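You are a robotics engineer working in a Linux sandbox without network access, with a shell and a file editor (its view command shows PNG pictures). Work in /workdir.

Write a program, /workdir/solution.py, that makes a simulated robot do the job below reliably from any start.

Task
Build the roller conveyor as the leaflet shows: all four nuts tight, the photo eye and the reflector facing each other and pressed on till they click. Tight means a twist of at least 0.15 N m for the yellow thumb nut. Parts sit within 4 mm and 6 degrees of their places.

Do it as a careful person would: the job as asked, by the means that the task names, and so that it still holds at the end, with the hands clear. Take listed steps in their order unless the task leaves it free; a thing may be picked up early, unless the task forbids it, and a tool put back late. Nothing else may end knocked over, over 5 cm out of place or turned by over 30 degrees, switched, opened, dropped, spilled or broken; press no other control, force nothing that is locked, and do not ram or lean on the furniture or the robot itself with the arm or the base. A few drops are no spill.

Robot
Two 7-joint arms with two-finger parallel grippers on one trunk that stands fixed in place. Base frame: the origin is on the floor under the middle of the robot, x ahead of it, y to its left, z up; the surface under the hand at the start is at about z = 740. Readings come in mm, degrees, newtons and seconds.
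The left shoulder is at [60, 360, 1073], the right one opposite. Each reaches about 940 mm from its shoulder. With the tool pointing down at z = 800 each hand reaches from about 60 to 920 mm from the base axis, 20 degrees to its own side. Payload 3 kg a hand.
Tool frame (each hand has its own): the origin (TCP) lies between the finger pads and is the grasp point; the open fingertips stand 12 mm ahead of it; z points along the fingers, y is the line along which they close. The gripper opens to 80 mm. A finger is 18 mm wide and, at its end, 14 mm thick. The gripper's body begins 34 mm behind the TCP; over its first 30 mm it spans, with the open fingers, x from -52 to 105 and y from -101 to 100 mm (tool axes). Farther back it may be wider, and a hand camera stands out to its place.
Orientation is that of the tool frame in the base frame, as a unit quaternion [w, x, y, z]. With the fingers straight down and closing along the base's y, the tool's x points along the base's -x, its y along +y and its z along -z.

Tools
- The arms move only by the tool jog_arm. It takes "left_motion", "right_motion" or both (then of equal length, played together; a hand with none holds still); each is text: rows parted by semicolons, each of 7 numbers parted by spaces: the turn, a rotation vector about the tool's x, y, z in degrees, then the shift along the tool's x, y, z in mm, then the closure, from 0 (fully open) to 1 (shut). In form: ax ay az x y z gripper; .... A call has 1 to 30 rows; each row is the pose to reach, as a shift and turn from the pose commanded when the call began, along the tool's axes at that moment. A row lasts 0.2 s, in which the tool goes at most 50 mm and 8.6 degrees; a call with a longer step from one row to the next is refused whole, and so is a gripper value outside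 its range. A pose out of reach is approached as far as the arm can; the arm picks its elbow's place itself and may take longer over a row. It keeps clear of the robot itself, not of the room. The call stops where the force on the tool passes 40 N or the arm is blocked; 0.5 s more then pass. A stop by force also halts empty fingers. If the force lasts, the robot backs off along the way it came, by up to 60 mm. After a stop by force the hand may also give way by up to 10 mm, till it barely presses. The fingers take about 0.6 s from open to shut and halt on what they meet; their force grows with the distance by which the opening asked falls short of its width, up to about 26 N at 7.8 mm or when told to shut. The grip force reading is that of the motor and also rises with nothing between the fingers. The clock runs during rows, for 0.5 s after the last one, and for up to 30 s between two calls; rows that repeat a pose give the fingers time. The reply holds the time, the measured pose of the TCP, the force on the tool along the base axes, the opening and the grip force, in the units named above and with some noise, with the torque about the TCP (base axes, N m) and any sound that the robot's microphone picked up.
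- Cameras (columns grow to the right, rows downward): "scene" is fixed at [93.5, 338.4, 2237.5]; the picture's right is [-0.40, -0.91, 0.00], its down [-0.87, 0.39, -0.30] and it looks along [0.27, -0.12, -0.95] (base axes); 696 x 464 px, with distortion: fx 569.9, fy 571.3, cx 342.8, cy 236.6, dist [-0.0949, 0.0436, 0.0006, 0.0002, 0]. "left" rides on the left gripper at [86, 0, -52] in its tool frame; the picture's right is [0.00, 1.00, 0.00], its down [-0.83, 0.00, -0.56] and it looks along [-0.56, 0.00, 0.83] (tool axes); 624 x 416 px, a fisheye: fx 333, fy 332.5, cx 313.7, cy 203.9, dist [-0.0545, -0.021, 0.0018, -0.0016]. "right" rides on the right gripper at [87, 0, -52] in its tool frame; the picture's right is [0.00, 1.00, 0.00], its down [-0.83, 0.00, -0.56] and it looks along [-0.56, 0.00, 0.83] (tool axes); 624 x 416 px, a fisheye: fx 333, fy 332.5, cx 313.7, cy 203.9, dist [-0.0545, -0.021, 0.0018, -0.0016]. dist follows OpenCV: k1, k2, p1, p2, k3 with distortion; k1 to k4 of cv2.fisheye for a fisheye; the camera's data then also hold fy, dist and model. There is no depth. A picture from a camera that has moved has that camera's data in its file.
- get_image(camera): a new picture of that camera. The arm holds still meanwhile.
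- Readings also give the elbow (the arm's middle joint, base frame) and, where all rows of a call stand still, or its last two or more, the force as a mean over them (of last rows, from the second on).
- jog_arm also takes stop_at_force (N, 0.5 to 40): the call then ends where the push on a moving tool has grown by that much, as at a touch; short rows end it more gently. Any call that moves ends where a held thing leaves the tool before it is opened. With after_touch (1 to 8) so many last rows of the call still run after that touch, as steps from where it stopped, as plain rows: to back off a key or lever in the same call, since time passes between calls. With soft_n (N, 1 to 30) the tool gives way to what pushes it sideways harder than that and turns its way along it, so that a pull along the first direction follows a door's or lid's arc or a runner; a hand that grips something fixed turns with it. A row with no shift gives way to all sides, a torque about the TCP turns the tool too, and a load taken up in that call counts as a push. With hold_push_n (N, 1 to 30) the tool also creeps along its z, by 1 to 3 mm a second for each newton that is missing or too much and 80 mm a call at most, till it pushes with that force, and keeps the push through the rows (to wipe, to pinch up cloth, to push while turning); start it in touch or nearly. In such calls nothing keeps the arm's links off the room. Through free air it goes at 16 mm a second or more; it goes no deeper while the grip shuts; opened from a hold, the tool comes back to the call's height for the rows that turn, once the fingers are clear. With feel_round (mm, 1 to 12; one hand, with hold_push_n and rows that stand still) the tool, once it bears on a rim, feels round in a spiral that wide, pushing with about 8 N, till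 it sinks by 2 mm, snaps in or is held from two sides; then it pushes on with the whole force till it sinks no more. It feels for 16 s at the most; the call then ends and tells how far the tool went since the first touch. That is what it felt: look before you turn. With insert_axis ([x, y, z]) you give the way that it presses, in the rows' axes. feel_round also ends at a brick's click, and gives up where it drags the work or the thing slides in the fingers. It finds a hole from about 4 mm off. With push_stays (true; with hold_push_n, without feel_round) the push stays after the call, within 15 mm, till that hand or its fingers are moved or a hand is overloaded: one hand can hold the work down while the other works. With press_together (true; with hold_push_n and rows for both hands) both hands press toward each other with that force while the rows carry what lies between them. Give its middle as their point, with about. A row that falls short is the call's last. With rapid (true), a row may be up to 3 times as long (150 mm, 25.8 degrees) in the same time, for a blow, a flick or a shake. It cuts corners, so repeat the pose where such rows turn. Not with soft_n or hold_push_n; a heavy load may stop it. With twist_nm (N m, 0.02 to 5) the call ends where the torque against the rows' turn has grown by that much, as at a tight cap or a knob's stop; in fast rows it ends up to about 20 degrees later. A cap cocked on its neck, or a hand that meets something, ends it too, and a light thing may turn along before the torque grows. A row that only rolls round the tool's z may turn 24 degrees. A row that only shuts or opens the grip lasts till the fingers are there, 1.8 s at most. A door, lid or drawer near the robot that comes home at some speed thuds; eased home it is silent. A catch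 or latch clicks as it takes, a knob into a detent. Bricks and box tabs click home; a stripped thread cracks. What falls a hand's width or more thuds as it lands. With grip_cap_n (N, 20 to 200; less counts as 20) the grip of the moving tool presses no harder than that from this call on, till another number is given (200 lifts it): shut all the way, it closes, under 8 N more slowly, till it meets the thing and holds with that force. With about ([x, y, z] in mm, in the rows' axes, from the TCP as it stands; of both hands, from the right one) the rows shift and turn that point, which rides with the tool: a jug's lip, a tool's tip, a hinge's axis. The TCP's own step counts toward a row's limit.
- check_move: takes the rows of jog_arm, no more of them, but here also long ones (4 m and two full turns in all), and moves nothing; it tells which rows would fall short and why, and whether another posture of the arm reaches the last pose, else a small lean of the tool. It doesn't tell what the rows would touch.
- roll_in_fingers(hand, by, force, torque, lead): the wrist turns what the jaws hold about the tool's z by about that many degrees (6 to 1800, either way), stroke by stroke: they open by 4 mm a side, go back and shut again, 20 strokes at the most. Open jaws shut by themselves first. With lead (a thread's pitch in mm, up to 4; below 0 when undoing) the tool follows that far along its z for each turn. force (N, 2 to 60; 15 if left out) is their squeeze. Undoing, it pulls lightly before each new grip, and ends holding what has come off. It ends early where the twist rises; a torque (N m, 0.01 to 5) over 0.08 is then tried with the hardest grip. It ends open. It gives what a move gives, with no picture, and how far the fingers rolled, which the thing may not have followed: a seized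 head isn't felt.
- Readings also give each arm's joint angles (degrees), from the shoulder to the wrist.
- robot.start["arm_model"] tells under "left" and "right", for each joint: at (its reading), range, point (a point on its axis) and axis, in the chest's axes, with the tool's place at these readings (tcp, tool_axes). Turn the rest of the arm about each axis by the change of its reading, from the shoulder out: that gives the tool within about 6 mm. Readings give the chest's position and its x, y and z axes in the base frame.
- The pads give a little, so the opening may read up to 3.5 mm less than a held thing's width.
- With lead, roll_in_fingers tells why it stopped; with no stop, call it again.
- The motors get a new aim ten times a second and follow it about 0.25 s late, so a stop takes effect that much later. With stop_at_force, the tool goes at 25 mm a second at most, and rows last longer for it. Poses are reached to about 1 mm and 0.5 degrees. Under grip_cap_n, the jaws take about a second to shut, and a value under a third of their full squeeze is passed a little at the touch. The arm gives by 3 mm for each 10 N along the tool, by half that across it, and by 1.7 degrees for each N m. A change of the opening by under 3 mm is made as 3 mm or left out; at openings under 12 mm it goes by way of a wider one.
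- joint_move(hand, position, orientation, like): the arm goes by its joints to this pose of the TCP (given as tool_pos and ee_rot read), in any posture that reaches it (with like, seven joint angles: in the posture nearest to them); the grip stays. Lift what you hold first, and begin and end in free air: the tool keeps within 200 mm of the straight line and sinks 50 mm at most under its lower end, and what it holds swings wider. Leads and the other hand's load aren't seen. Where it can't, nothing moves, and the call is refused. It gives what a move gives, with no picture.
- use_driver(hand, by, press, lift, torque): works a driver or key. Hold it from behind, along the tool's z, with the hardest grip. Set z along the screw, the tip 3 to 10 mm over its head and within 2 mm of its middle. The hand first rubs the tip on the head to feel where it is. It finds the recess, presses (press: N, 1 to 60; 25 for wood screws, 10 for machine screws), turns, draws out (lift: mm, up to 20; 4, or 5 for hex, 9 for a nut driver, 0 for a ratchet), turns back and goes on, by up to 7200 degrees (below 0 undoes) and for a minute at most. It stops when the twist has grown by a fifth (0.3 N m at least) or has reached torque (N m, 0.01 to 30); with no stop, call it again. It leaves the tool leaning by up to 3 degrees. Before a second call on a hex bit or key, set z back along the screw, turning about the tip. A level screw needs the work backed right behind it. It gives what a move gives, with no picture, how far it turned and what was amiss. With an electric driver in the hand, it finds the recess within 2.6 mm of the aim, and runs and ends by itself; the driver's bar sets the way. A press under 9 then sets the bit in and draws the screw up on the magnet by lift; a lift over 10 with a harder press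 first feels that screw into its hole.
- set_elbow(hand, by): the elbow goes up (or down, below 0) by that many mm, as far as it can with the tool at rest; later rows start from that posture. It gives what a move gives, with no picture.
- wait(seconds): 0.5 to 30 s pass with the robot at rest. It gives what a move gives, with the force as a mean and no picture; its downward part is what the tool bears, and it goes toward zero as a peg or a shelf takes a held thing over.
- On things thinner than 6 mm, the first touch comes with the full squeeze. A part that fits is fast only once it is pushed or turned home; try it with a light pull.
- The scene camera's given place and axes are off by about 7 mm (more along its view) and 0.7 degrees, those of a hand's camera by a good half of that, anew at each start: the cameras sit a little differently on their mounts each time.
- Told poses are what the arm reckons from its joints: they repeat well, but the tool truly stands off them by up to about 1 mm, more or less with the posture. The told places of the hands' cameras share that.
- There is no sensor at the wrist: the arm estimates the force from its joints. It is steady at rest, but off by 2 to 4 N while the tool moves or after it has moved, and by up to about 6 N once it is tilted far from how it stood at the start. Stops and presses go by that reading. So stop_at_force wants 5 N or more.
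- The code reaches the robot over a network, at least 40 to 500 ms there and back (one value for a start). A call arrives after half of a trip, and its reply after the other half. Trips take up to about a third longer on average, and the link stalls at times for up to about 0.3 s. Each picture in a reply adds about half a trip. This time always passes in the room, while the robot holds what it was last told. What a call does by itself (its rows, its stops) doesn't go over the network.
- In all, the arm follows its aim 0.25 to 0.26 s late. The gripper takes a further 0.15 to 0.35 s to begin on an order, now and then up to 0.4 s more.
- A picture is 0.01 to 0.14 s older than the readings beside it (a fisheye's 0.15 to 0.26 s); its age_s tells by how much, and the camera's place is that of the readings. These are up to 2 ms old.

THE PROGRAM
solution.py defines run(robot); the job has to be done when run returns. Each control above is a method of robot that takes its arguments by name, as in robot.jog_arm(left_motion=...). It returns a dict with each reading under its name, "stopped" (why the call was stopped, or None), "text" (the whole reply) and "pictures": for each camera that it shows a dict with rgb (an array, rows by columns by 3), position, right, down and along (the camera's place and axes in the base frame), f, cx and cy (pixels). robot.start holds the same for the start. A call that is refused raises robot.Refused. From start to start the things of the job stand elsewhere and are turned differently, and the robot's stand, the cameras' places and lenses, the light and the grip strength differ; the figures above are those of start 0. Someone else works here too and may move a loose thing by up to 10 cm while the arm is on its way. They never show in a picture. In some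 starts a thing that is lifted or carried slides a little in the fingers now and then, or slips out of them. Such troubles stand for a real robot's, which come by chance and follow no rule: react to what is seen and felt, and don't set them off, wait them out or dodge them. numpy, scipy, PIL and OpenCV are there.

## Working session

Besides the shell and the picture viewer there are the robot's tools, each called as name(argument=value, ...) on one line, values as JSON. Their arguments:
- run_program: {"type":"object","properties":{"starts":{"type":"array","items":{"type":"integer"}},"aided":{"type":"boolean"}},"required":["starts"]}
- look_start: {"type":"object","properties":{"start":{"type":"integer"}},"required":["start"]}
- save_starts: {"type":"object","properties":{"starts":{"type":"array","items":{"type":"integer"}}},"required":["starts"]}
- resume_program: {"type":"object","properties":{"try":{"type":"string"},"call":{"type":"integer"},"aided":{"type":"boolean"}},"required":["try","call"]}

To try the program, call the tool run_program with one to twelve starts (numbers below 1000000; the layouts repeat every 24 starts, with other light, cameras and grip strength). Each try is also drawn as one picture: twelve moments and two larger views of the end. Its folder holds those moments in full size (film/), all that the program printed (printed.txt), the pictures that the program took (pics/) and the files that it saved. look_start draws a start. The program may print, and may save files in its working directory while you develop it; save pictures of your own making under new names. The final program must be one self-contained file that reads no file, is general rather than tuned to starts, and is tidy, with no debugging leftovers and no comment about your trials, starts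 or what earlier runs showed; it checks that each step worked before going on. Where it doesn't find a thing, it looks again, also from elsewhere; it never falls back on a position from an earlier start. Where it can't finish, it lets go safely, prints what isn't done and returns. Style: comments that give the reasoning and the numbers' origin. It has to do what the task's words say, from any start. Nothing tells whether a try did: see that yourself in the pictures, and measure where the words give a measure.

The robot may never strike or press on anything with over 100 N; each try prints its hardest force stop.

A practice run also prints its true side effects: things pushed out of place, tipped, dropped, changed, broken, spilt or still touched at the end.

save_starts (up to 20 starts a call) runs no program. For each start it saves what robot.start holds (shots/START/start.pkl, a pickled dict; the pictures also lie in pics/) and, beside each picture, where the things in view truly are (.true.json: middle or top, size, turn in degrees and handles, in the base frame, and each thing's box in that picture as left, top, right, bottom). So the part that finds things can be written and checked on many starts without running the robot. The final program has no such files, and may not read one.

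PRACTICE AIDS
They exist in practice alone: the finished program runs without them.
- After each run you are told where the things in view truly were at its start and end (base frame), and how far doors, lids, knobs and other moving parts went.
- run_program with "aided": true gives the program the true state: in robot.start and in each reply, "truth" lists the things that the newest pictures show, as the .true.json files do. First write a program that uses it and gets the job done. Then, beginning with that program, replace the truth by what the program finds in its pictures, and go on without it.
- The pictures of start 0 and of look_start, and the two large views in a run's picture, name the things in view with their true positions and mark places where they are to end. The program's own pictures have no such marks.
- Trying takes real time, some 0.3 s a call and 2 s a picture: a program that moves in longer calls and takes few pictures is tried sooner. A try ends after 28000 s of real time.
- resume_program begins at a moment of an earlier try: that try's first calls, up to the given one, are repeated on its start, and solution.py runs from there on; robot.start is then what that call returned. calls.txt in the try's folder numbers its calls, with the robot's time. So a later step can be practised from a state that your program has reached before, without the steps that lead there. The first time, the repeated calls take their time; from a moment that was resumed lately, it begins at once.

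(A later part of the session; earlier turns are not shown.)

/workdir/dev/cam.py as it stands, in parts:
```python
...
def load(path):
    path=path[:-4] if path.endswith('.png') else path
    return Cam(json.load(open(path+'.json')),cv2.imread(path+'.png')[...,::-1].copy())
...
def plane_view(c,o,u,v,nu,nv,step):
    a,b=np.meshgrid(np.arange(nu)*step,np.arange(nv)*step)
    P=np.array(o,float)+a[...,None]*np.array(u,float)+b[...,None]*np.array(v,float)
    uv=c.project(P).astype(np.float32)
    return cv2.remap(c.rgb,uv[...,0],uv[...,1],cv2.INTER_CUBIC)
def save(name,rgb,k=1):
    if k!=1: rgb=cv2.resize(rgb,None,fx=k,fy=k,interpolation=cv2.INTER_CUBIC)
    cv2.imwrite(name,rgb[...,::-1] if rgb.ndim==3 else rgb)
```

```bash
cd /workdir; cat > dev/mv.py <<'EOF'
import numpy as np
from scipy.spatial.transform import Rotation as Rot
DOWN=np.diag([-1.,1.,-1.])
def rz(a): return Rot.from_euler('z',a,degrees=True).as_matrix()
def ry(a): return Rot.from_euler('y',a,degrees=True).as_matrix()
def rx(a): return Rot.from_euler('x',a,degrees=True).as_matrix()
def down(yaw=0,pitch=0): return rz(yaw)@ry(-pitch)@DOWN   # pitch>0: fingers lean forward
class Arm:
    def __init__(s,robot,side,state):
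        s.r=robot; s.side=side; s.st=state; s.g=0.0
    @property
    def pos(s): return np.array(s.st['last'][s.side+'_tool_pos'],float)
    @property
    def R(s):
        w,x,y,z=s.st['last'][s.side+'_ee_rot']; return Rot.from_quat([x,y,z,w]).as_matrix()
    def get(s,k): return s.st['last'][s.side+'_'+k]
    def jog(s,rows,**kw):
        txt=';'.join(' '.join('%.3f'%v for v in r) for r in rows)
        out=s.r.jog_arm(**{s.side+'_motion':txt},**kw); s.st['last']={**s.st['last'],**out}; return out
    def go(s,p,R=None,g=None,step=45,turn=8,hold=0,**kw):
        if g is not None: s.g=g
        R=s.R if R is None else R
        while True:
            R0=s.R; d=R0.T@(np.array(p,float)-s.pos); w=np.degrees(Rot.from_matrix(R0.T@R).as_rotvec())
            n=max(1,int(np.ceil(max(np.linalg.norm(d)/step,np.linalg.norm(w)/turn))))
            m=min(n,30-hold)
            rows=[[*(w*i/n),*(d*i/n),s.g] for i in range(1,m+1)]
            out=s.jog(rows+[rows[-1]]*hold,**kw)
            if m==n or out['stopped']: return out
    def cam_at(s,c,R,**kw):
        return s.go(np.array(c,float)-R@np.array([86,0,-52.]),R,**kw)
    def shot(s):
        out=s.r.get_image(camera=s.side); return out['pictures'][s.side]
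EOF
cat > solution.py <<'EOF'
import sys; sys.path.insert(0,'/workdir/dev')
from mv import *
def run(robot):
    st={'last':robot.start}
    L=Arm(robot,'left',st); R=Arm(robot,'right',st)
    print({k:type(v) for k,v in robot.start.items()})
    print(robot.start.get('truth'))
    o=R.go([450,-400,1050]); print(o['text'], o.keys(), list(o['pictures']))
    robot.get_image(camera='scene')
    n=np.array([-0.88,0,0.47])
    for (x,z) in [(865,945),(825,870),(790,800)]:
        for y in (300,155,10):
            o=L.cam_at(np.array([x,y,z])+n*165+[0,0,25 if z<820 else 0],down(0,28 if z>820 else 20),hold=1)
            print(o['stopped'],L.pos); L.shot()
    L.go(L.pos+[-60,0,60])
    for y in (0,150,300):
        for x in (520,660):
            o=L.cam_at([x,y,960],down(0,-34),hold=1); print(o['stopped'],L.pos); L.shot()
    for y in (0,100,200):
        o=L.cam_at([440,y,900],down(0,20),hold=1); print(o['stopped'],L.pos); L.shot()
EOF
```

```text
(no output)
```

run_program(starts=[0], aided=true)

```text
start 0: the program ran to its end; ended at 49 s after 39 calls; force stops 0; side effects: none; picture: runs/004_start0/film.png
truly, at the start (base frame, mm): grey roller middle [755.0, 474.0, 751.0], turned 166.0 degrees; grey roller middle [534.0, -408.0, 751.0], turned 159.0 degrees; grey roller middle [626.0, 326.0, 759.0], turned -90.0 degrees; grey roller middle [541.0, 483.0, 751.0], turned -25.0 degrees; grey roller middle [597.0, -150.0, 759.0], turned -88.0 degrees; blue roller middle [595.0, 391.0, 759.0], turned -90.0 degrees; grey roller middle [480.0, -199.0, 751.0], turned -143.0 degrees; blue roller middle [761.0, -308.0, 751.0], turned 16.0 degrees; white guide rail middle [319.0, 144.0, 748.0], turned -91.0 degrees; white guide rail middle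 [437.0, 62.0, 748.0], turned -92.0 degrees; red end stop middle [397.0, -172.0, 764.0], turned -176.0 degrees; yellow thumb nut middle [471.0, 257.0, 748.0], turned 10.0 degrees; yellow thumb nut middle [394.0, 300.0, 748.0], turned -38.0 degrees; yellow thumb nut middle [431.0, 448.0, 748.0], turned 47.0 degrees; yellow thumb nut middle [373.0, 177.0, 748.0], turned -38.0 degrees; black photo eye middle [329.0, -81.0, 752.0], turned 20.0 degrees
truly, at the end (base frame, mm): grey roller middle [755.0, 474.0, 751.0], turned 166.0 degrees; grey roller middle [534.0, -408.0, 751.0], turned 159.0 degrees; grey roller middle [626.0, 326.0, 759.0], turned -90.0 degrees; grey roller middle [541.0, 483.0, 751.0], turned -25.0 degrees; grey roller middle [597.0, -150.0, 759.0], turned -88.0 degrees; blue roller middle [595.0, 391.0, 759.0], turned -90.0 degrees; grey roller middle [480.0, -199.0, 751.0], turned -143.0 degrees; blue roller middle [761.0, -308.0, 751.0], turned 16.0 degrees; white guide rail middle [319.0, 144.0, 748.0], turned -91.0 degrees; white guide rail middle [437.0, 62.0, 748.0], turned -92.0 degrees; red end stop middle [397.0, -172.0, 764.0], turned -176.0 degrees; yellow thumb nut middle [471.0, 257.0, 748.0], turned 10.0 degrees; yellow thumb nut middle [431.0, 448.0, 748.0], turned 47.0 degrees; yellow thumb nut middle [373.0, 177.0, 748.0], turned -38.0 degrees; black photo eye middle [329.0, -81.0, 752.0], turned 20.0 degrees; orange reflector middle [420.0, -325.0, 752.0], turned 90.0 degrees
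'centre': [397.0, -172.0, 764.0], 'size': [20.0, 116.0, 48.0], 'yaw': -176.0, 'tilt': 0, 'foot_top_z': [740.0, 788.0]}, {'name': 'yellow thumb nut', 'centre': [471.0, 257.0, 748.0], 'size': [26.0, 24.0, 16.0], 'yaw': 10.0, 'tilt': 0, 'foot_top_z': [740.0, 756.0]}, {'name': 'yellow thumb nut', 'centre': [394.0, 300.0, 748.0], 'size': [26.0, 24.0, 16.0], 'yaw': -38.0, 'tilt': 0, 'foot_top_z': [740.0, 756.0]}, {'name': 'yellow thumb nut', 'centre': [431.0, 448.0, 748.0], 'size': [26.0, 24.0, 16.0], 'yaw': 47.0, 'tilt': 0, 'foot_top_z': [740.0, 756.0]}, {'name': 'yellow thumb nut', 'centre': [373.0, 177.0, 748.0], 'size': [26.0, 24.0, 16.0], 'yaw': -38.0, 'tilt': 0, 'foot_top_z': [740.0, 756.0]}, {'name': 'black photo eye', 'centre': [329.0, -81.0, 752.0], 'size': [24.0, 28.0, 42.0], 'yaw': 20.0, 'tilt': 90, 'foot_top_z': [740.0, 764.0]}]
t: 2.5
left_tool_pos: [454.6, 358.5, 1029.7]
left_ee_rot: [0.0, 0.0, 1.0, 0.0]
left_ft_force: [-0.5, 0.5, -1.7]
left_moment: [-0.01, -0.03, -0.12]
left_width: 79.9
left_grasp_force: 0.0
left_joint angles: [1.3, -23.9, -1.1, 149.9, -0.5, 54.0, 0.7]
left_elbow: [7.1, 363.0, 1395.1]
right_tool_pos: [449.4, -400.7, 1050.0]
right_ee_rot: [0.001, -0.001, 1.0, 0.002]
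right_ft_force: [0.9, -0.1, 0.2]
right_moment: [-0.06, 0.2, -0.02]
right_width: 79.9
right_grasp_force: 0.1
right_joint angles: [9.2, -27.0, -14.7, 148.4, -7.5, 58.0, 0.0]
right_elbow: [-8.0, -392.0, 1390.9]
right joints allow a turn about the tool's z of: [170.0, -250.0]
chest position: [-0.1, 0.2, 1073.1]
chest axes: [[1.0, -0.0001, 0.0], [0.0001, 1.0, -0.0002], [0.0, 0.0002, 1.0]] dict_keys(['stopped', 'text', 't', 'left_tool_pos', 'left_ee_rot', 'left_ft_force', 'left_moment', 'left_width', 'left_grasp_force', 'left_joint angles', 'left_elbow', 'right_tool_pos', 'right_ee_rot', 'right_ft_force', 'right_moment', 'right_width', 'right_grasp_force', 'right_joint angles', 'right_elbow', "right joints allow a turn about the tool's z of", 'chest position', 'chest axes', 'truth', 'pictures']) []
None [ 820.1  300.  1016.9]
None [ 820.4  154.7 1017. ]
None [ 820.6   10.3 1017. ]
None [780.4 300.2 942.7]
None [779.9 154.6 942.4]
None [779.7  10.  942.2]
None [742.  299.5 882.2]
None [743.6 155.2 882.9]
None [743.    9.6 882.6]
None [5.620e+02 6.000e-01 8.685e+02]
None [654.2   1.3 868.9]
None [561.8 150.6 869. ]
None [701.7 149.3 868.5]
None [562.2 300.  867.6]
None [702.  300.  869.1]
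None [ 5.404e+02 -7.000e-01  8.816e+02]
None [538.2 100.4 880.9]
None [538.8 200.2 880.1]
```

```bash
cd /workdir; ls runs/004_start0 runs/004_start0/pics runs/004_start0/film | head -120; head -c 1500 runs/004_start0/calls.txt; cat > dev/mont.py <<'EOF'
import sys,cv2,numpy as np
# usage: mont.py out cols scale rot files...
out,cols,k,rot=sys.argv[1],int(sys.argv[2]),float(sys.argv[3]),int(sys.argv[4])
ims=[]
for f in sys.argv[5:]:
    i=cv2.imread(f)
    if rot: i=i[::-1,::-1].copy()
    i=cv2.resize(i,None,fx=k,fy=k,interpolation=cv2.INTER_CUBIC if k>1 else cv2.INTER_AREA)
    cv2.putText(i,f.split('/')[-1][:-4],(4,14),0,0.45,(0,255,255),1); ims.append(i)
h=max(i.shape[0] for i in ims); w=max(i.shape[1] for i in ims)
ims=[np.pad(i,((0,h-i.shape[0]),(0,w-i.shape[1]),(0,0))) for i in ims]
while len(ims)%cols: ims.append(np.zeros_like(ims[0]))
cv2.imwrite(out,np.vstack([np.hstack(ims[i:i+cols]) for i in range(0,len(ims),cols)]))
EOF
```

```text
runs/004_start0:
calls.txt
film
film.png
pics
printed.txt
solution.py

runs/004_start0/film:
00_0s.png
01_3s.png
02_8s.png
03_8s.png
04_13s.png
05_20s.png
06_27s.png
07_34s.png
08_40s.png
09_40s.png
10_45s.png
11_49s.png

runs/004_start0/pics:
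000_left.json
000_left.png
000_right.json
000_right.png
000_scene.json
000_scene.png
002_scene.json
002_scene.png
004_left.json
004_left.png
007_left.json
007_left.png
009_left.json
009_left.png
012_left.json
012_left.png
014_left.json
014_left.png
016_left.json
016_left.png
019_left.json
019_left.png
021_left.json
021_left.png
023_left.json
023_left.png
027_left.json
027_left.png
029_left.json
029_left.png
032_left.json
032_left.png
034_left.json
034_left.png
037_left.json
037_left.png
039_left.json
039_left.png
042_left.json
042_left.png
044_left.json
044_left.png
046_left.json
046_left.png
1 2.5 s jog_arm
2 2.7 s get_image
3 5.6 s jog_arm
4 5.8 s get_image
5 7.8 s jog_arm
6 8.0 s get_image
7 10.0 s jog_arm
8 10.2 s get_image
9 12.9 s jog_arm
10 13.1 s get_image
11 15.2 s jog_arm
12 15.4 s get_image
13 17.4 s jog_arm
14 17.7 s get_image
15 20.3 s jog_arm
16 20.6 s get_image
17 22.6 s jog_arm
18 22.8 s get_image
19 24.7 s jog_arm
20 25.0 s get_image
21 27.0 s jog_arm
22 29.4 s jog_arm
23 29.6 s get_image
24 31.5 s jog_arm
25 31.7 s get_image
26 34.1 s jog_arm
27 34.3 s get_image
28 37.1 s jog_arm
29 37.4 s get_image
30 39.6 s jog_arm
31 39.8 s get_image
32 41.7 s jog_arm
33 41.9 s get_image
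34 44.8 s jog_arm
35 45.0 s get_image
36 46.7 s jog_arm
37 46.9 s get_image
38 48.6 s jog_arm
39 48.9 s get_image
```

```bash
cd /workdir; P=runs/004_start0/pics; python3 dev/mont.py view/a.png 3 1 1 $P/004_left.png $P/007_left.png $P/009_left.png $P/012_left.png $P/014_left.png $P/016_left.png $P/019_left.png $P/021_left.png $P/023_left.png;  python3 dev/mont.py view/b.png 3 1 1 $P/027_left.png $P/029_left.png $P/032_left.png $P/034_left.png $P/037_left.png $P/039_left.png $P/042_left.png $P/044_left.png $P/046_left.png
```

```text
(no output)
```

View /workdir/view/a.png

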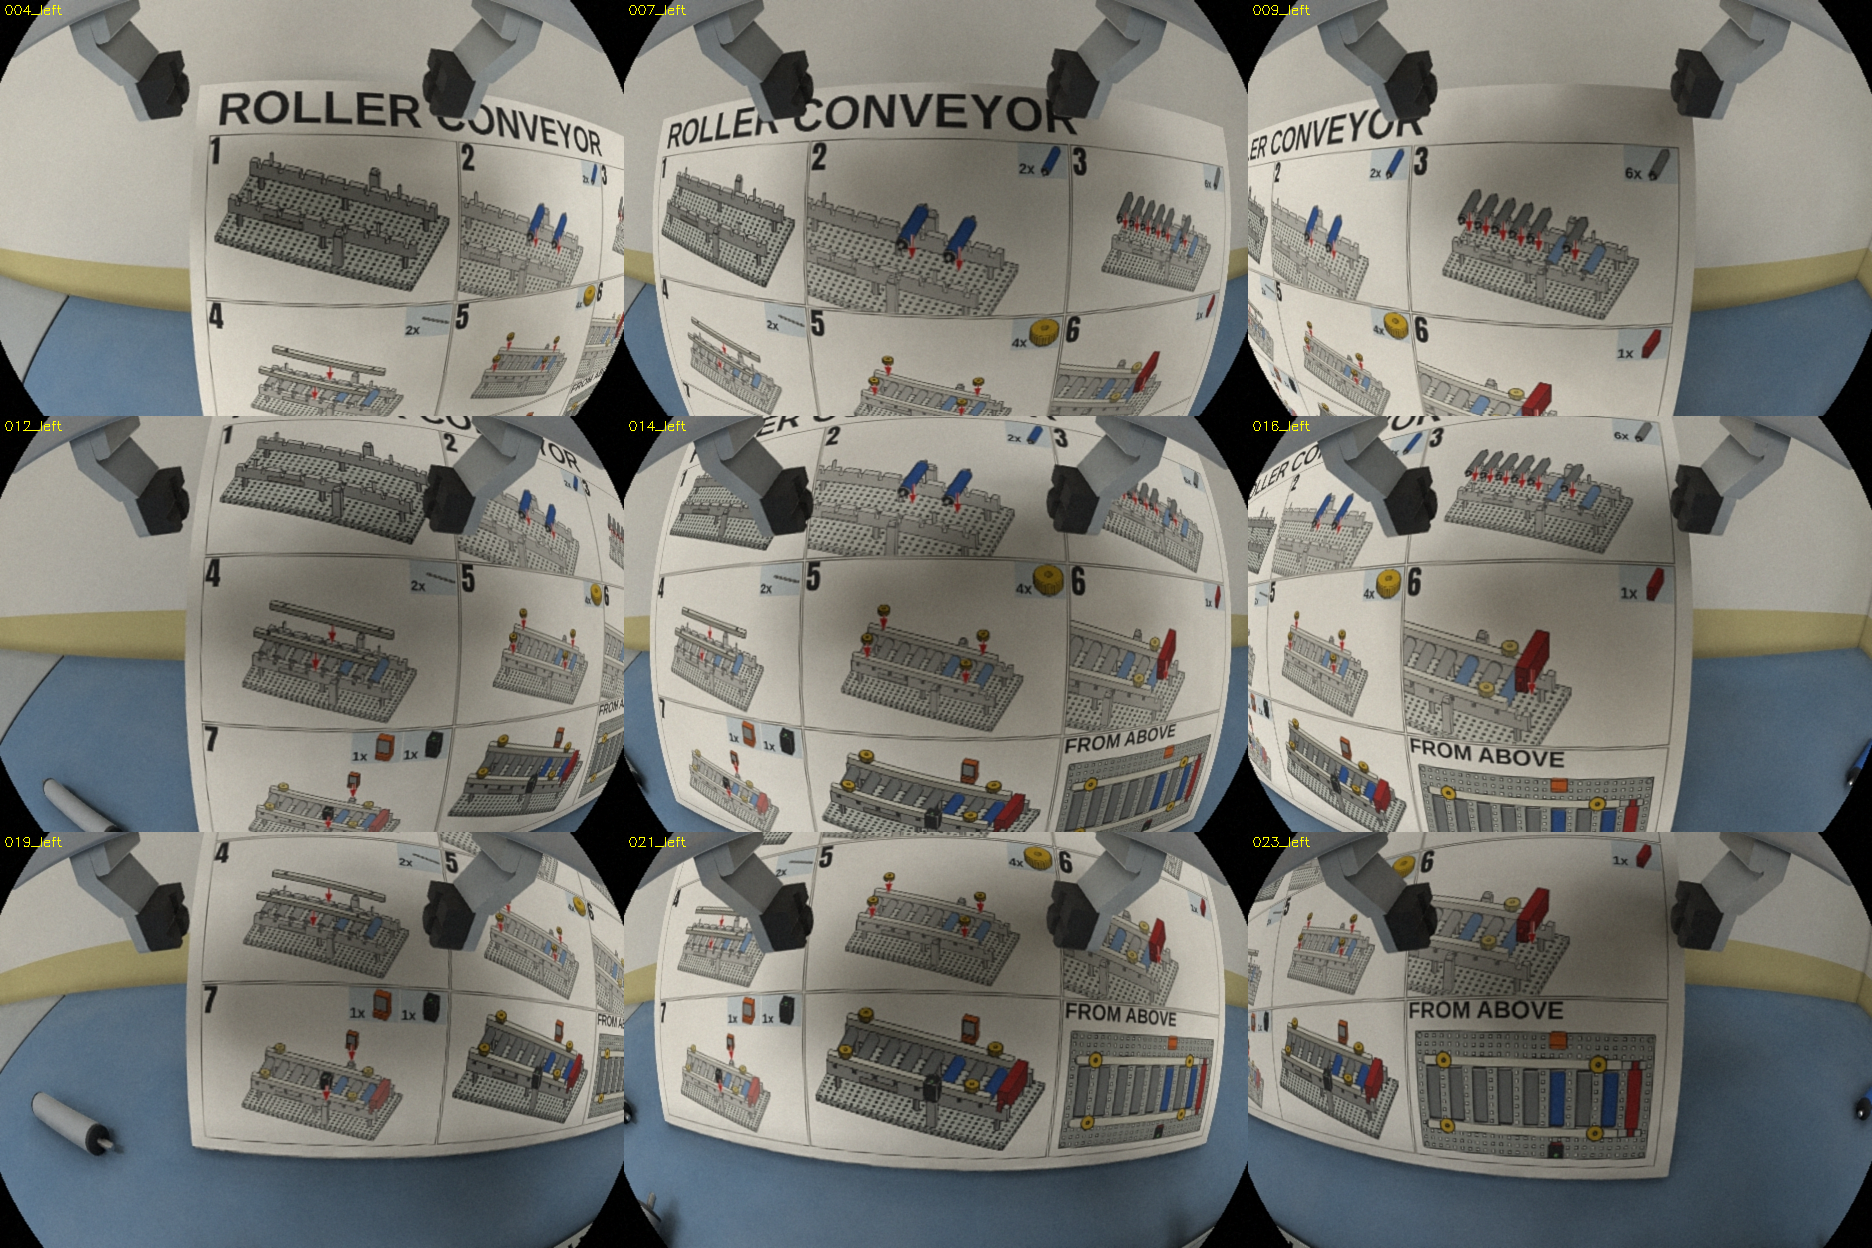

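View /workdir/view/b.png

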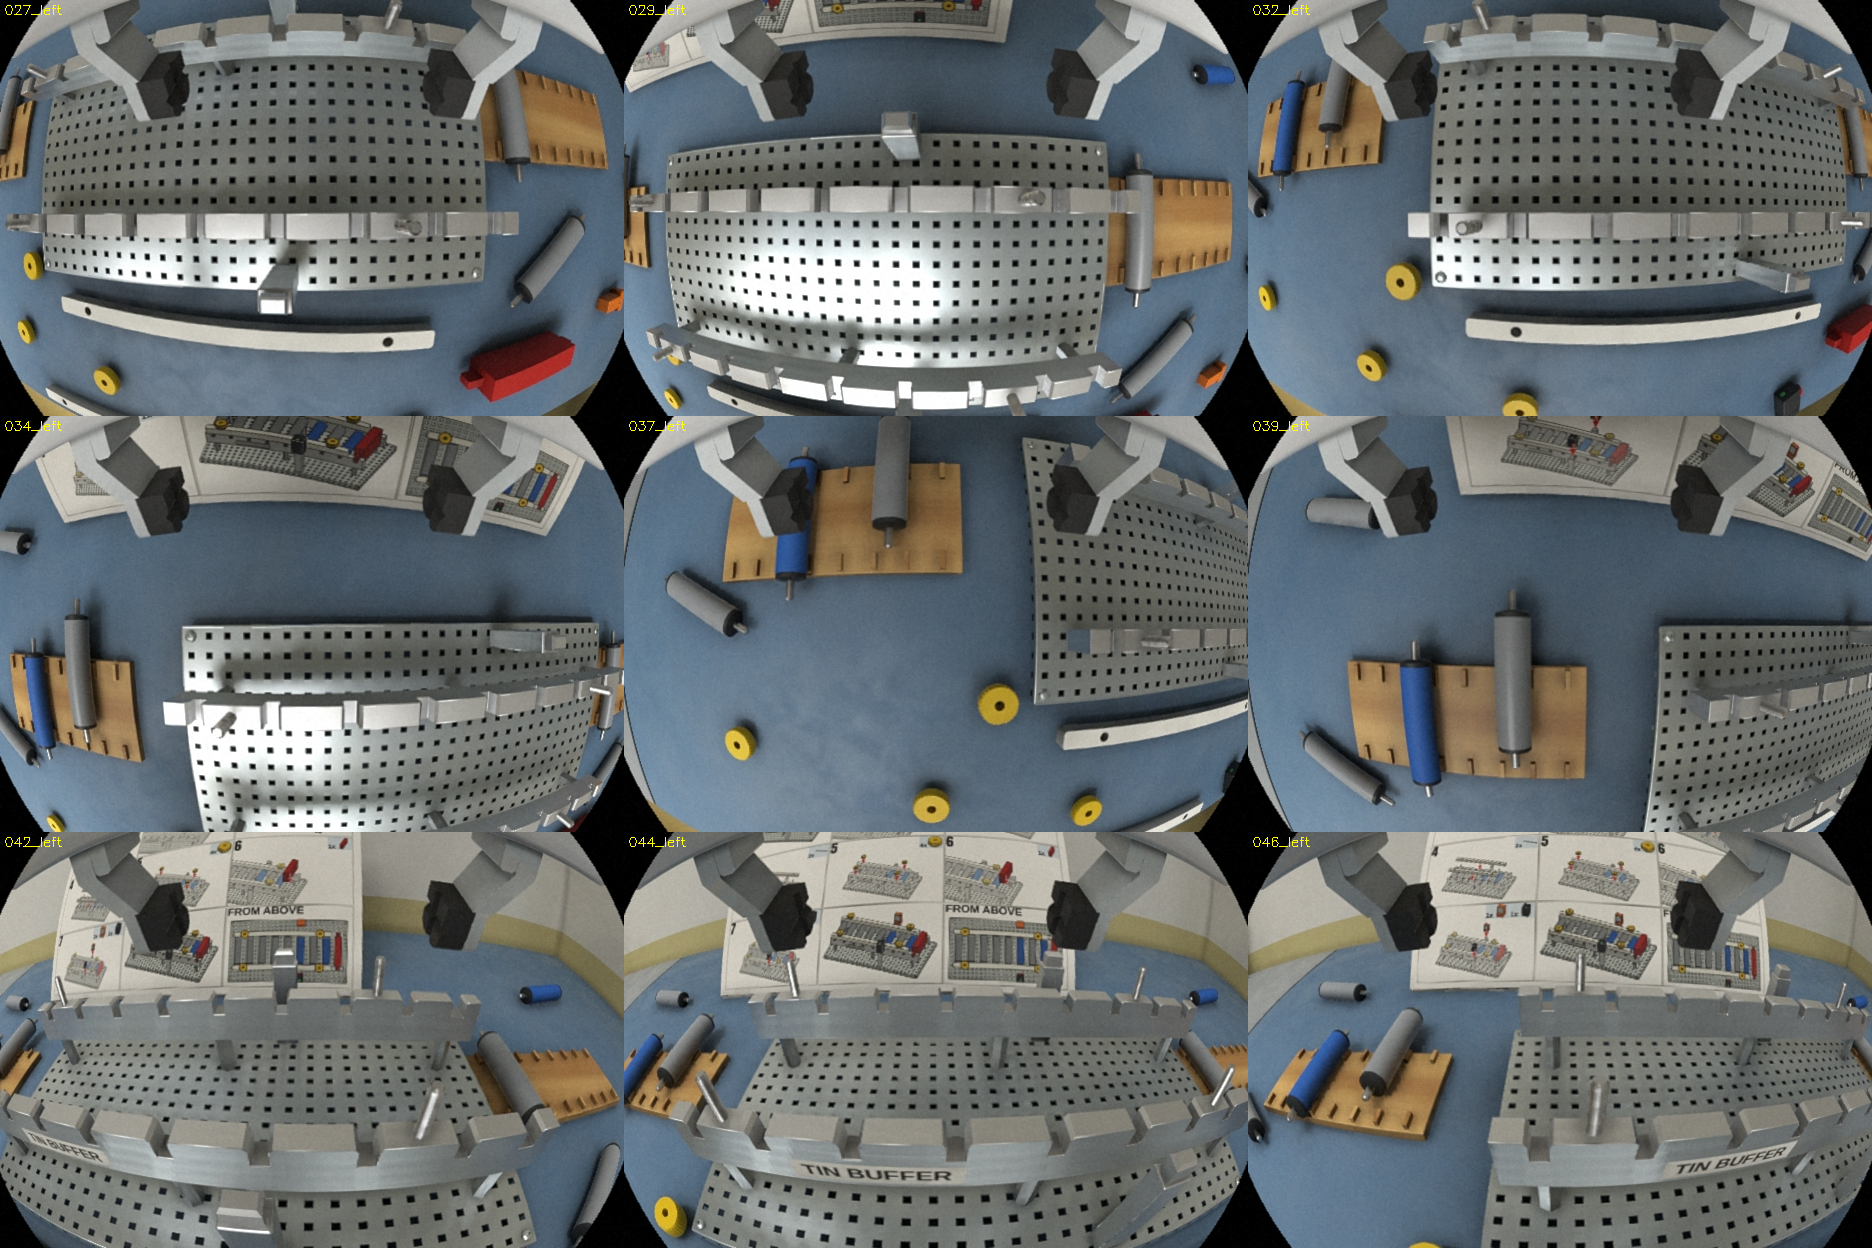

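```bash
cd /workdir; P=runs/004_start0/pics; python3 -c "
import cv2,numpy as np
def crop(f,x0,y0,x1,y1,k):
    i=cv2.imread('$P/'+f+'_left.png')[::-1,::-1][y0:y1,x0:x1]
    return cv2.resize(cv2.convertScaleAbs(i,alpha=1.5),None,fx=k,fy=k,interpolation=cv2.INTER_LANCZOS4)
a=crop('023',150,160,430,340,3.3); b=crop('021',170,150,450,330,3.3); c=crop('019',190,140,470,320,3.3); d=crop('016',150,140,430,320,3.3)
cv2.imwrite('view/a.png',np.vstack([np.hstack([a,b]),np.hstack([c,d])]))
"
```

```text
(no output)
```

View /workdir/view/a.png

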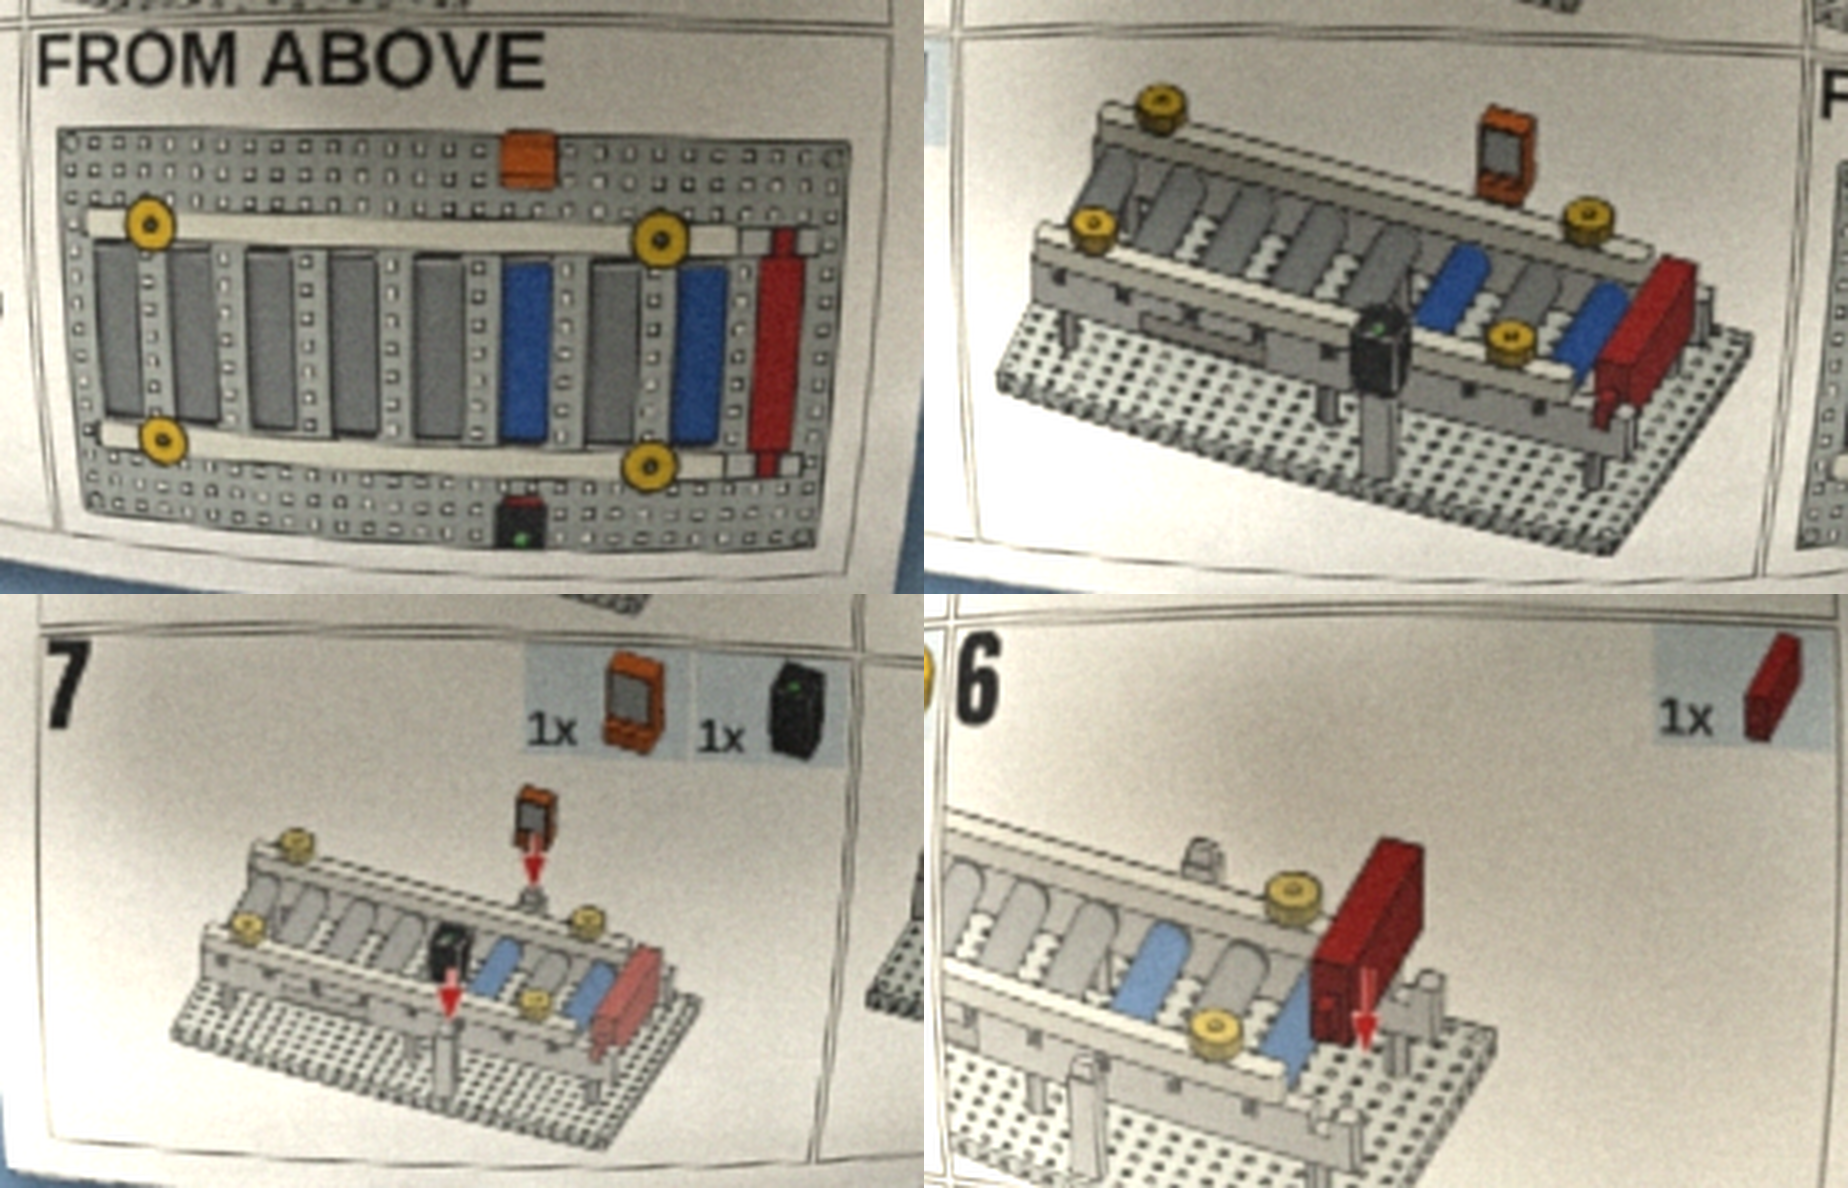

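```bash
cd /workdir; cat > dev/truth.py <<'EOF'
import json
def start_truth(s):
    out=[]
    for c in ('scene','left','right'):
        for t in json.load(open(f'/workdir/shots/{s}/pics/000_{c}.true.json'))['things']:
            if not any(o['name']==t['name'] and o['centre']==t['centre'] for o in out): out.append(t)
    return out
EOF
python3 -c "
import sys; sys.path.insert(0,'dev')
from truth import *
for name in ['black photo eye','orange reflector','red end stop','white guide rail']:
  print(name)
  for s in range(24):
    print(' ',s,' | '.join('%s y%d t%d %s'%([int(v) for v in t['centre']],t['yaw'],t['tilt'],[int(v) for v in t['foot_top_z']]) for t in start_truth(s) if t['name']==name))
import numpy as np
for name in ['yellow thumb nut','grey roller','blue roller']:
  T=[t for s in range(24) for t in start_truth(s) if t['name']==name]
  C=np.array([t['centre'] for t in T]); print(name,C.min(0),C.max(0),np.unique(C[:,2],return_counts=True),np.unique([t['tilt'] for t in T]))
print(set(t['name'] for s in range(24) for t in start_truth(s)))
"; python3 - <<'EOF'
import sys; sys.path.insert(0,'/workdir/dev')
from cam import *
ims=[]
for s in range(24):
    c=load(f'/workdir/shots/{s}/pics/000_scene')
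    im=plane_view(c,(1000,700,745),(0,-1,0),(-1,0,0),466,260,3.0)
    cv2.putText(im,str(s),(5,20),0,0.7,(255,255,0),2); ims.append(im)
save('/workdir/view/a.png',np.vstack([np.hstack(ims[i:i+4]) for i in range(0,24,4)]))
EOF
```

```text
black photo eye
  0 [329, -81, 752] y20 t90 [740, 764]
  1 [497, -228, 752] y-117 t90 [740, 764]
  2 [610, -400, 752] y-77 t90 [740, 764]
  3 [589, -191, 752] y2 t90 [740, 764]
  4 [358, -471, 752] y23 t90 [740, 764]
  5 [396, -126, 752] y80 t90 [740, 764]
  6 [506, -424, 752] y-23 t90 [740, 764]
  7 [335, -296, 752] y130 t90 [740, 764]
  8 [512, -440, 752] y35 t90 [740, 764]
  9 [474, -185, 752] y-18 t90 [740, 764]
  10 [571, -287, 752] y178 t90 [740, 764]
  11 [634, -419, 752] y125 t90 [740, 764]
  12 [427, -246, 752] y-136 t90 [740, 764]
  13 [591, -264, 752] y-90 t90 [740, 764]
  14 [447, -148, 752] y100 t90 [740, 764]
  15 [725, -471, 752] y-134 t90 [740, 764]
  16 [384, -246, 752] y60 t90 [740, 764]
  17 [638, -191, 752] y177 t90 [740, 764]
  18 [757, -556, 752] y102 t90 [740, 764]
  19 [598, -359, 752] y-66 t90 [740, 764]
  20 [352, -461, 752] y76 t90 [740, 764]
  21 [452, -409, 752] y-5 t90 [740, 764]
  22 [369, -126, 752] y79 t90 [740, 764]
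  23 [393, -291, 752] y-41 t90 [740, 764]
orange reflector
  0 
  1 
  2 
  3 
  4 
  5 
  6 
  7 
  8 
  9 
  10 
  11 
  12 
  13 
  14 
  15 
  16 
  17 
  18 
  19 
  20 
  21 
  22 
  23 
red end stop
  0 [397, -172, 764] y-176 t0 [740, 788]
  1 [735, -96, 764] y-5 t0 [740, 788]
  2 [488, -378, 764] y-87 t0 [740, 788]
  3 [390, -264, 764] y-71 t0 [740, 788]
  4 [298, -333, 764] y-19 t0 [740, 788]
  5 [375, -406, 764] y-91 t0 [740, 788]
  6 [382, -152, 764] y121 t0 [740, 788]
  7 [393, -218, 764] y-96 t0 [740, 788]
  8 [427, -250, 764] y-170 t0 [740, 788]
  9 [401, -216, 764] y-174 t0 [740, 788]
  10 [535, -460, 764] y-60 t0 [740, 788]
  11 [428, -75, 764] y173 t0 [740, 788]
  12 [430, -347, 764] y29 t0 [740, 788]
  13 [518, -280, 764] y162 t0 [740, 788]
  14 [515, -241, 764] y38 t0 [740, 788]
  15 [458, -314, 764] y174 t0 [740, 788]
  16 [486, -369, 764] y-82 t0 [740, 788]
  17 [472, -232, 764] y165 t0 [740, 788]
  18 [633, -293, 764] y-81 t0 [740, 788]
  19 [531, -270, 764] y17 t0 [740, 788]
  20 [480, -267, 764] y28 t0 [740, 788]
  21 [494, -332, 764] y-101 t0 [740, 788]
  22 [487, -248, 764] y117 t0 [740, 788]
  23 [356, -174, 764] y-155 t0 [740, 788]
white guide rail
  0 [319, 144, 748] y-91 t0 [740, 756] | [437, 62, 748] y-92 t0 [740, 756]
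  1 [417, -19, 748] y-100 t0 [740, 756] | [489, 11, 748] y-94 t0 [740, 756]
  2 [485, -6, 748] y-87 t0 [740, 756] | [550, -26, 748] y-95 t0 [740, 756]
  3 [307, 31, 748] y99 t0 [740, 756] | [397, -6, 748] y-90 t0 [740, 756]
  4 [335, 58, 748] y-90 t0 [740, 756] | [375, 6, 748] y-92 t0 [740, 756]
  5 [343, -190, 748] y-86 t0 [740, 756] | [282, 8, 748] y95 t0 [740, 756]
  6 [385, 74, 748] y-91 t0 [740, 756] | [433, 66, 748] y-96 t0 [740, 756]
  7 [290, -37, 748] y-92 t0 [740, 756] | [373, 28, 748] y-86 t0 [740, 756]
  8 [338, -6, 748] y89 t0 [740, 756] | [443, 92, 748] y-91 t0 [740, 756]
  9 [415, 37, 748] y-80 t0 [740, 756] | [482, 61, 748] y-89 t0 [740, 756]
  10 [497, -83, 748] y-99 t0 [740, 756] | [561, -97, 748] y90 t0 [740, 756]
  11 [494, 46, 748] y-93 t0 [740, 756] | [592, 249, 748] y-178 t0 [740, 756]
  12 [378, -43, 748] y-86 t0 [740, 756] | [424, -31, 748] y-89 t0 [740, 756]
  13 [445, 13, 748] y99 t0 [740, 756] | [538, 58, 748] y93 t0 [740, 756]
  14 [426, 73, 748] y-92 t0 [740, 756] | [488, 72, 748] y-83 t0 [740, 756]
  15 [468, -39, 748] y93 t0 [740, 756] | [550, 19, 748] y-94 t0 [740, 756]
  16 [425, -45, 748] y-90 t0 [740, 756] | [511, -27, 748] y-89 t0 [740, 756]
  17 [425, 5, 748] y-90 t0 [740, 756] | [492, 153, 748] y-88 t0 [740, 756]
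  18 [521, -75, 748] y-92 t0 [740, 756] | [575, -75, 748] y96 t0 [740, 756]
  19 [441, -116, 748] y98 t0 [740, 756] | [530, -21, 748] y-90 t0 [740, 756]
  20 [320, 7, 748] y-92 t0 [740, 756] | [395, -114, 748] y-88 t0 [740, 756]
  21 [387, -77, 748] y89 t0 [740, 756] | [488, -41, 748] y-92 t0 [740, 756]
  22 [423, -17, 748] y-92 t0 [740, 756] | [462, 111, 748] y-91 t0 [740, 756]
  23 [386, 172, 748] y-90 t0 [740, 756] | [436, 44, 748] y-97 t0 [740, 756]
yellow thumb nut [ 264. -148.  748.] [857. 574. 748.] (array([748.]), array([96])) [0]
grey roller [ 345. -524.  751.] [885. 518. 759.] (array([751., 753., 756., 757., 758., 759.]), array([107,   3,   2,   1,   1,  30])) [  0   3   4   7   9  11  13  45  48  63  81  92  99 117 135 171]
blue roller [ 269. -547.  751.] [852. 519. 759.] (array([751., 753., 756., 759.]), array([34,  1,  1, 12])) [ 0  3  6  7  8  9 27 45]
{'yellow thumb nut', 'grey roller', 'black photo eye', 'white guide rail', 'blue roller', 'red end stop'}
```

View /workdir/view/a.png

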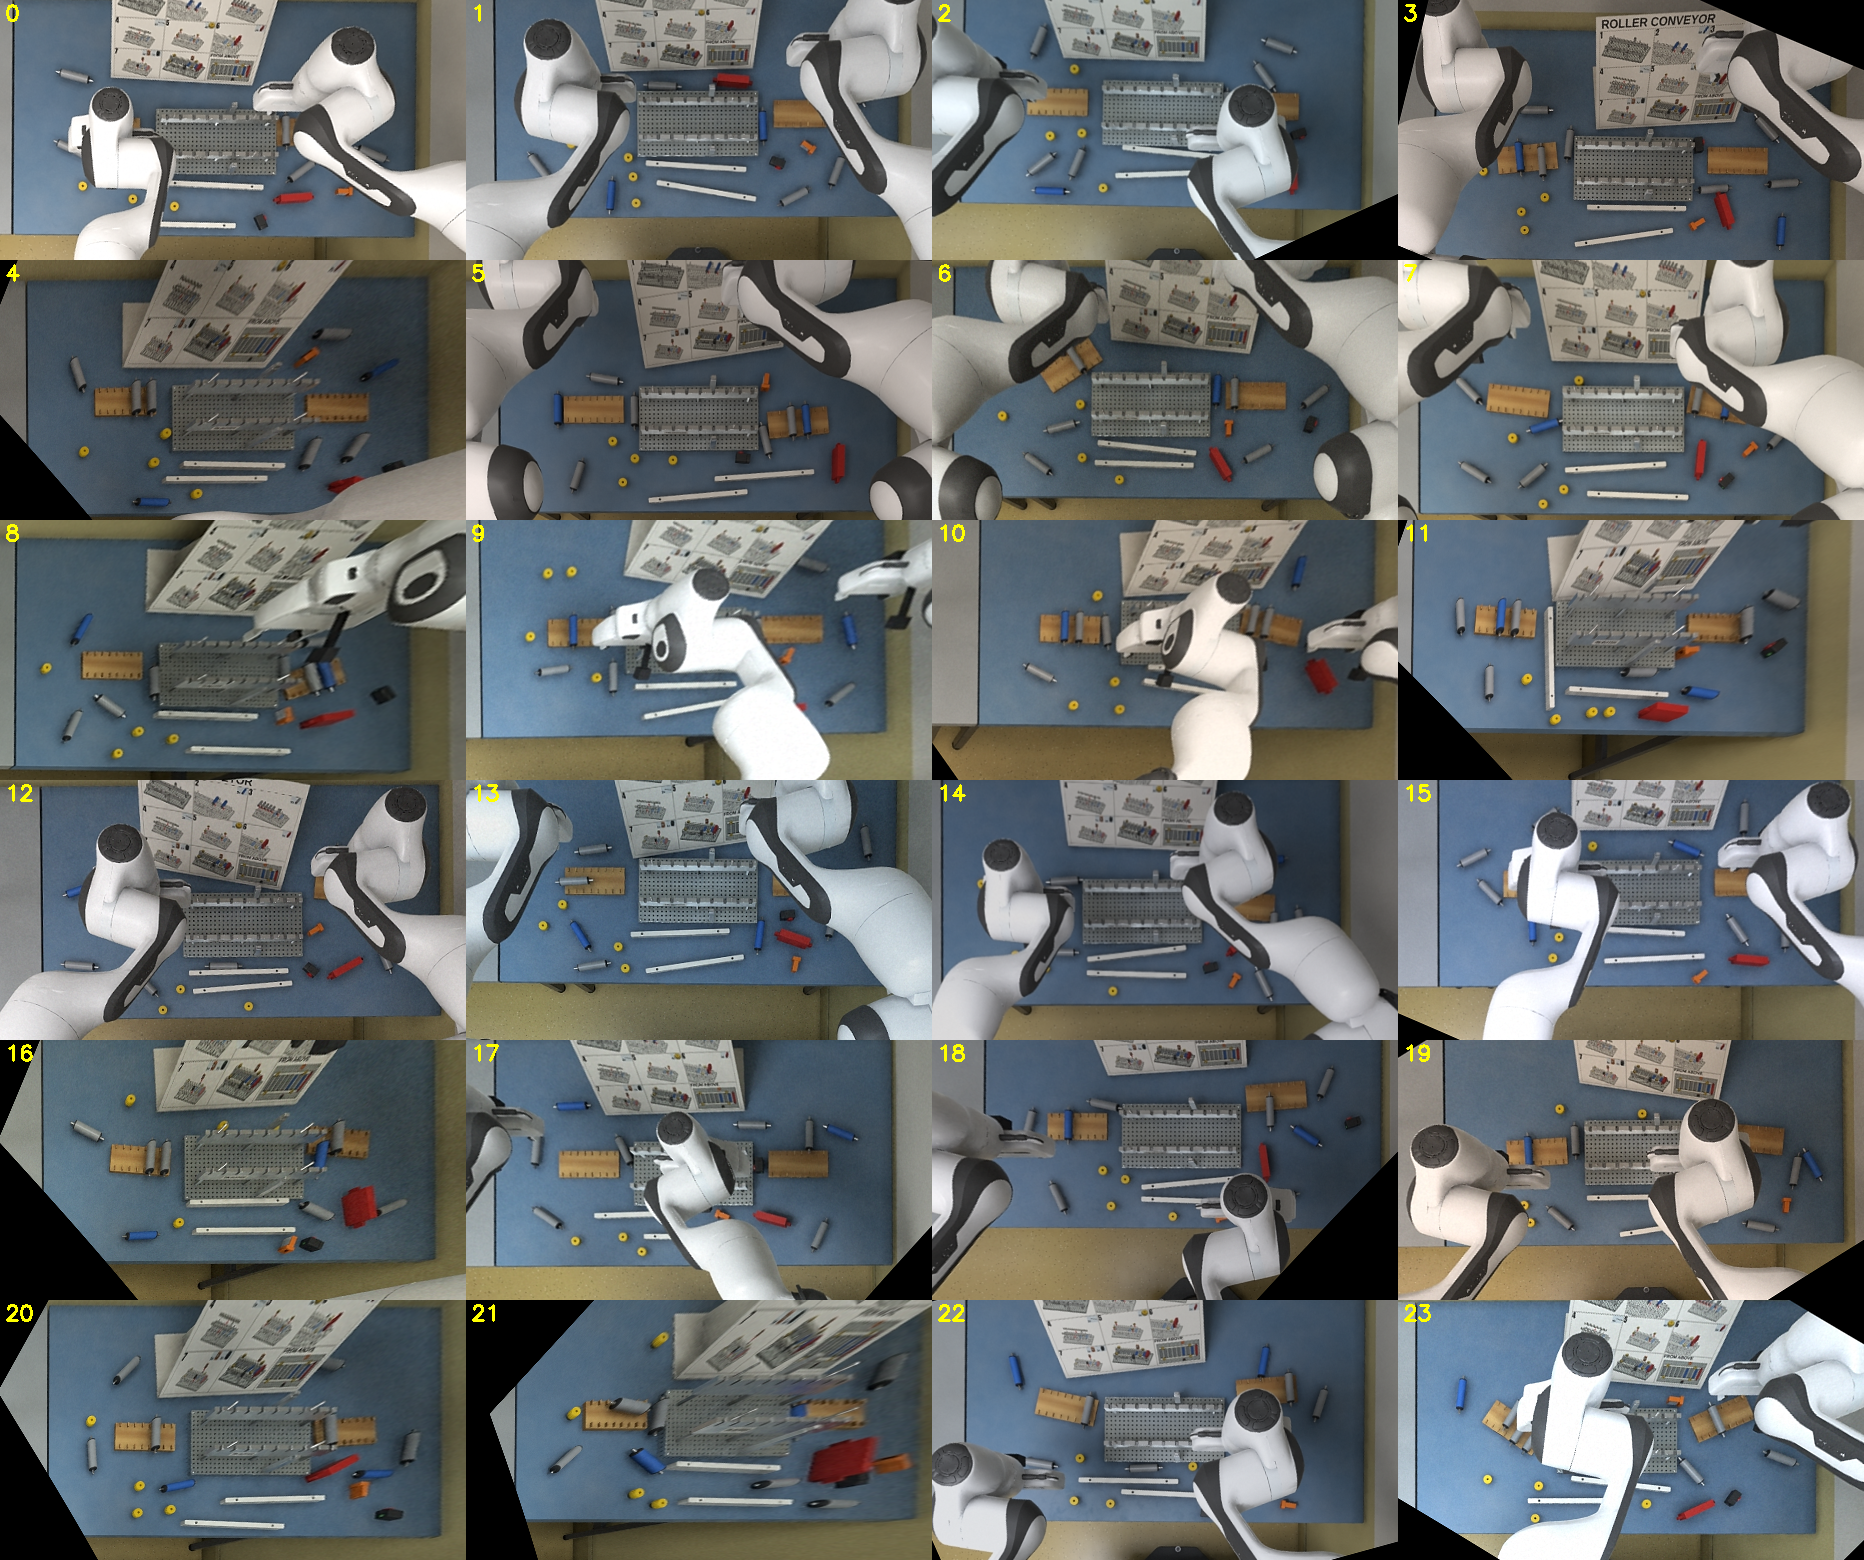

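```bash
cd /workdir; python3 - <<'EOF'
import sys; sys.path.insert(0,'/workdir/dev')
from cam import *
ims=[]
for n in ['027','029','032','034']:
    c=load(f'runs/004_start0/pics/{n}_left')
    im=plane_view(c,(710,280,746),(0,-1,0),(-1,0,0),920,560,0.5)
    ims.append(im)
save('view/a.png',np.vstack([np.hstack(ims[i:i+2]) for i in range(0,4,2)]))
EOF
```

```text
(no output)
```

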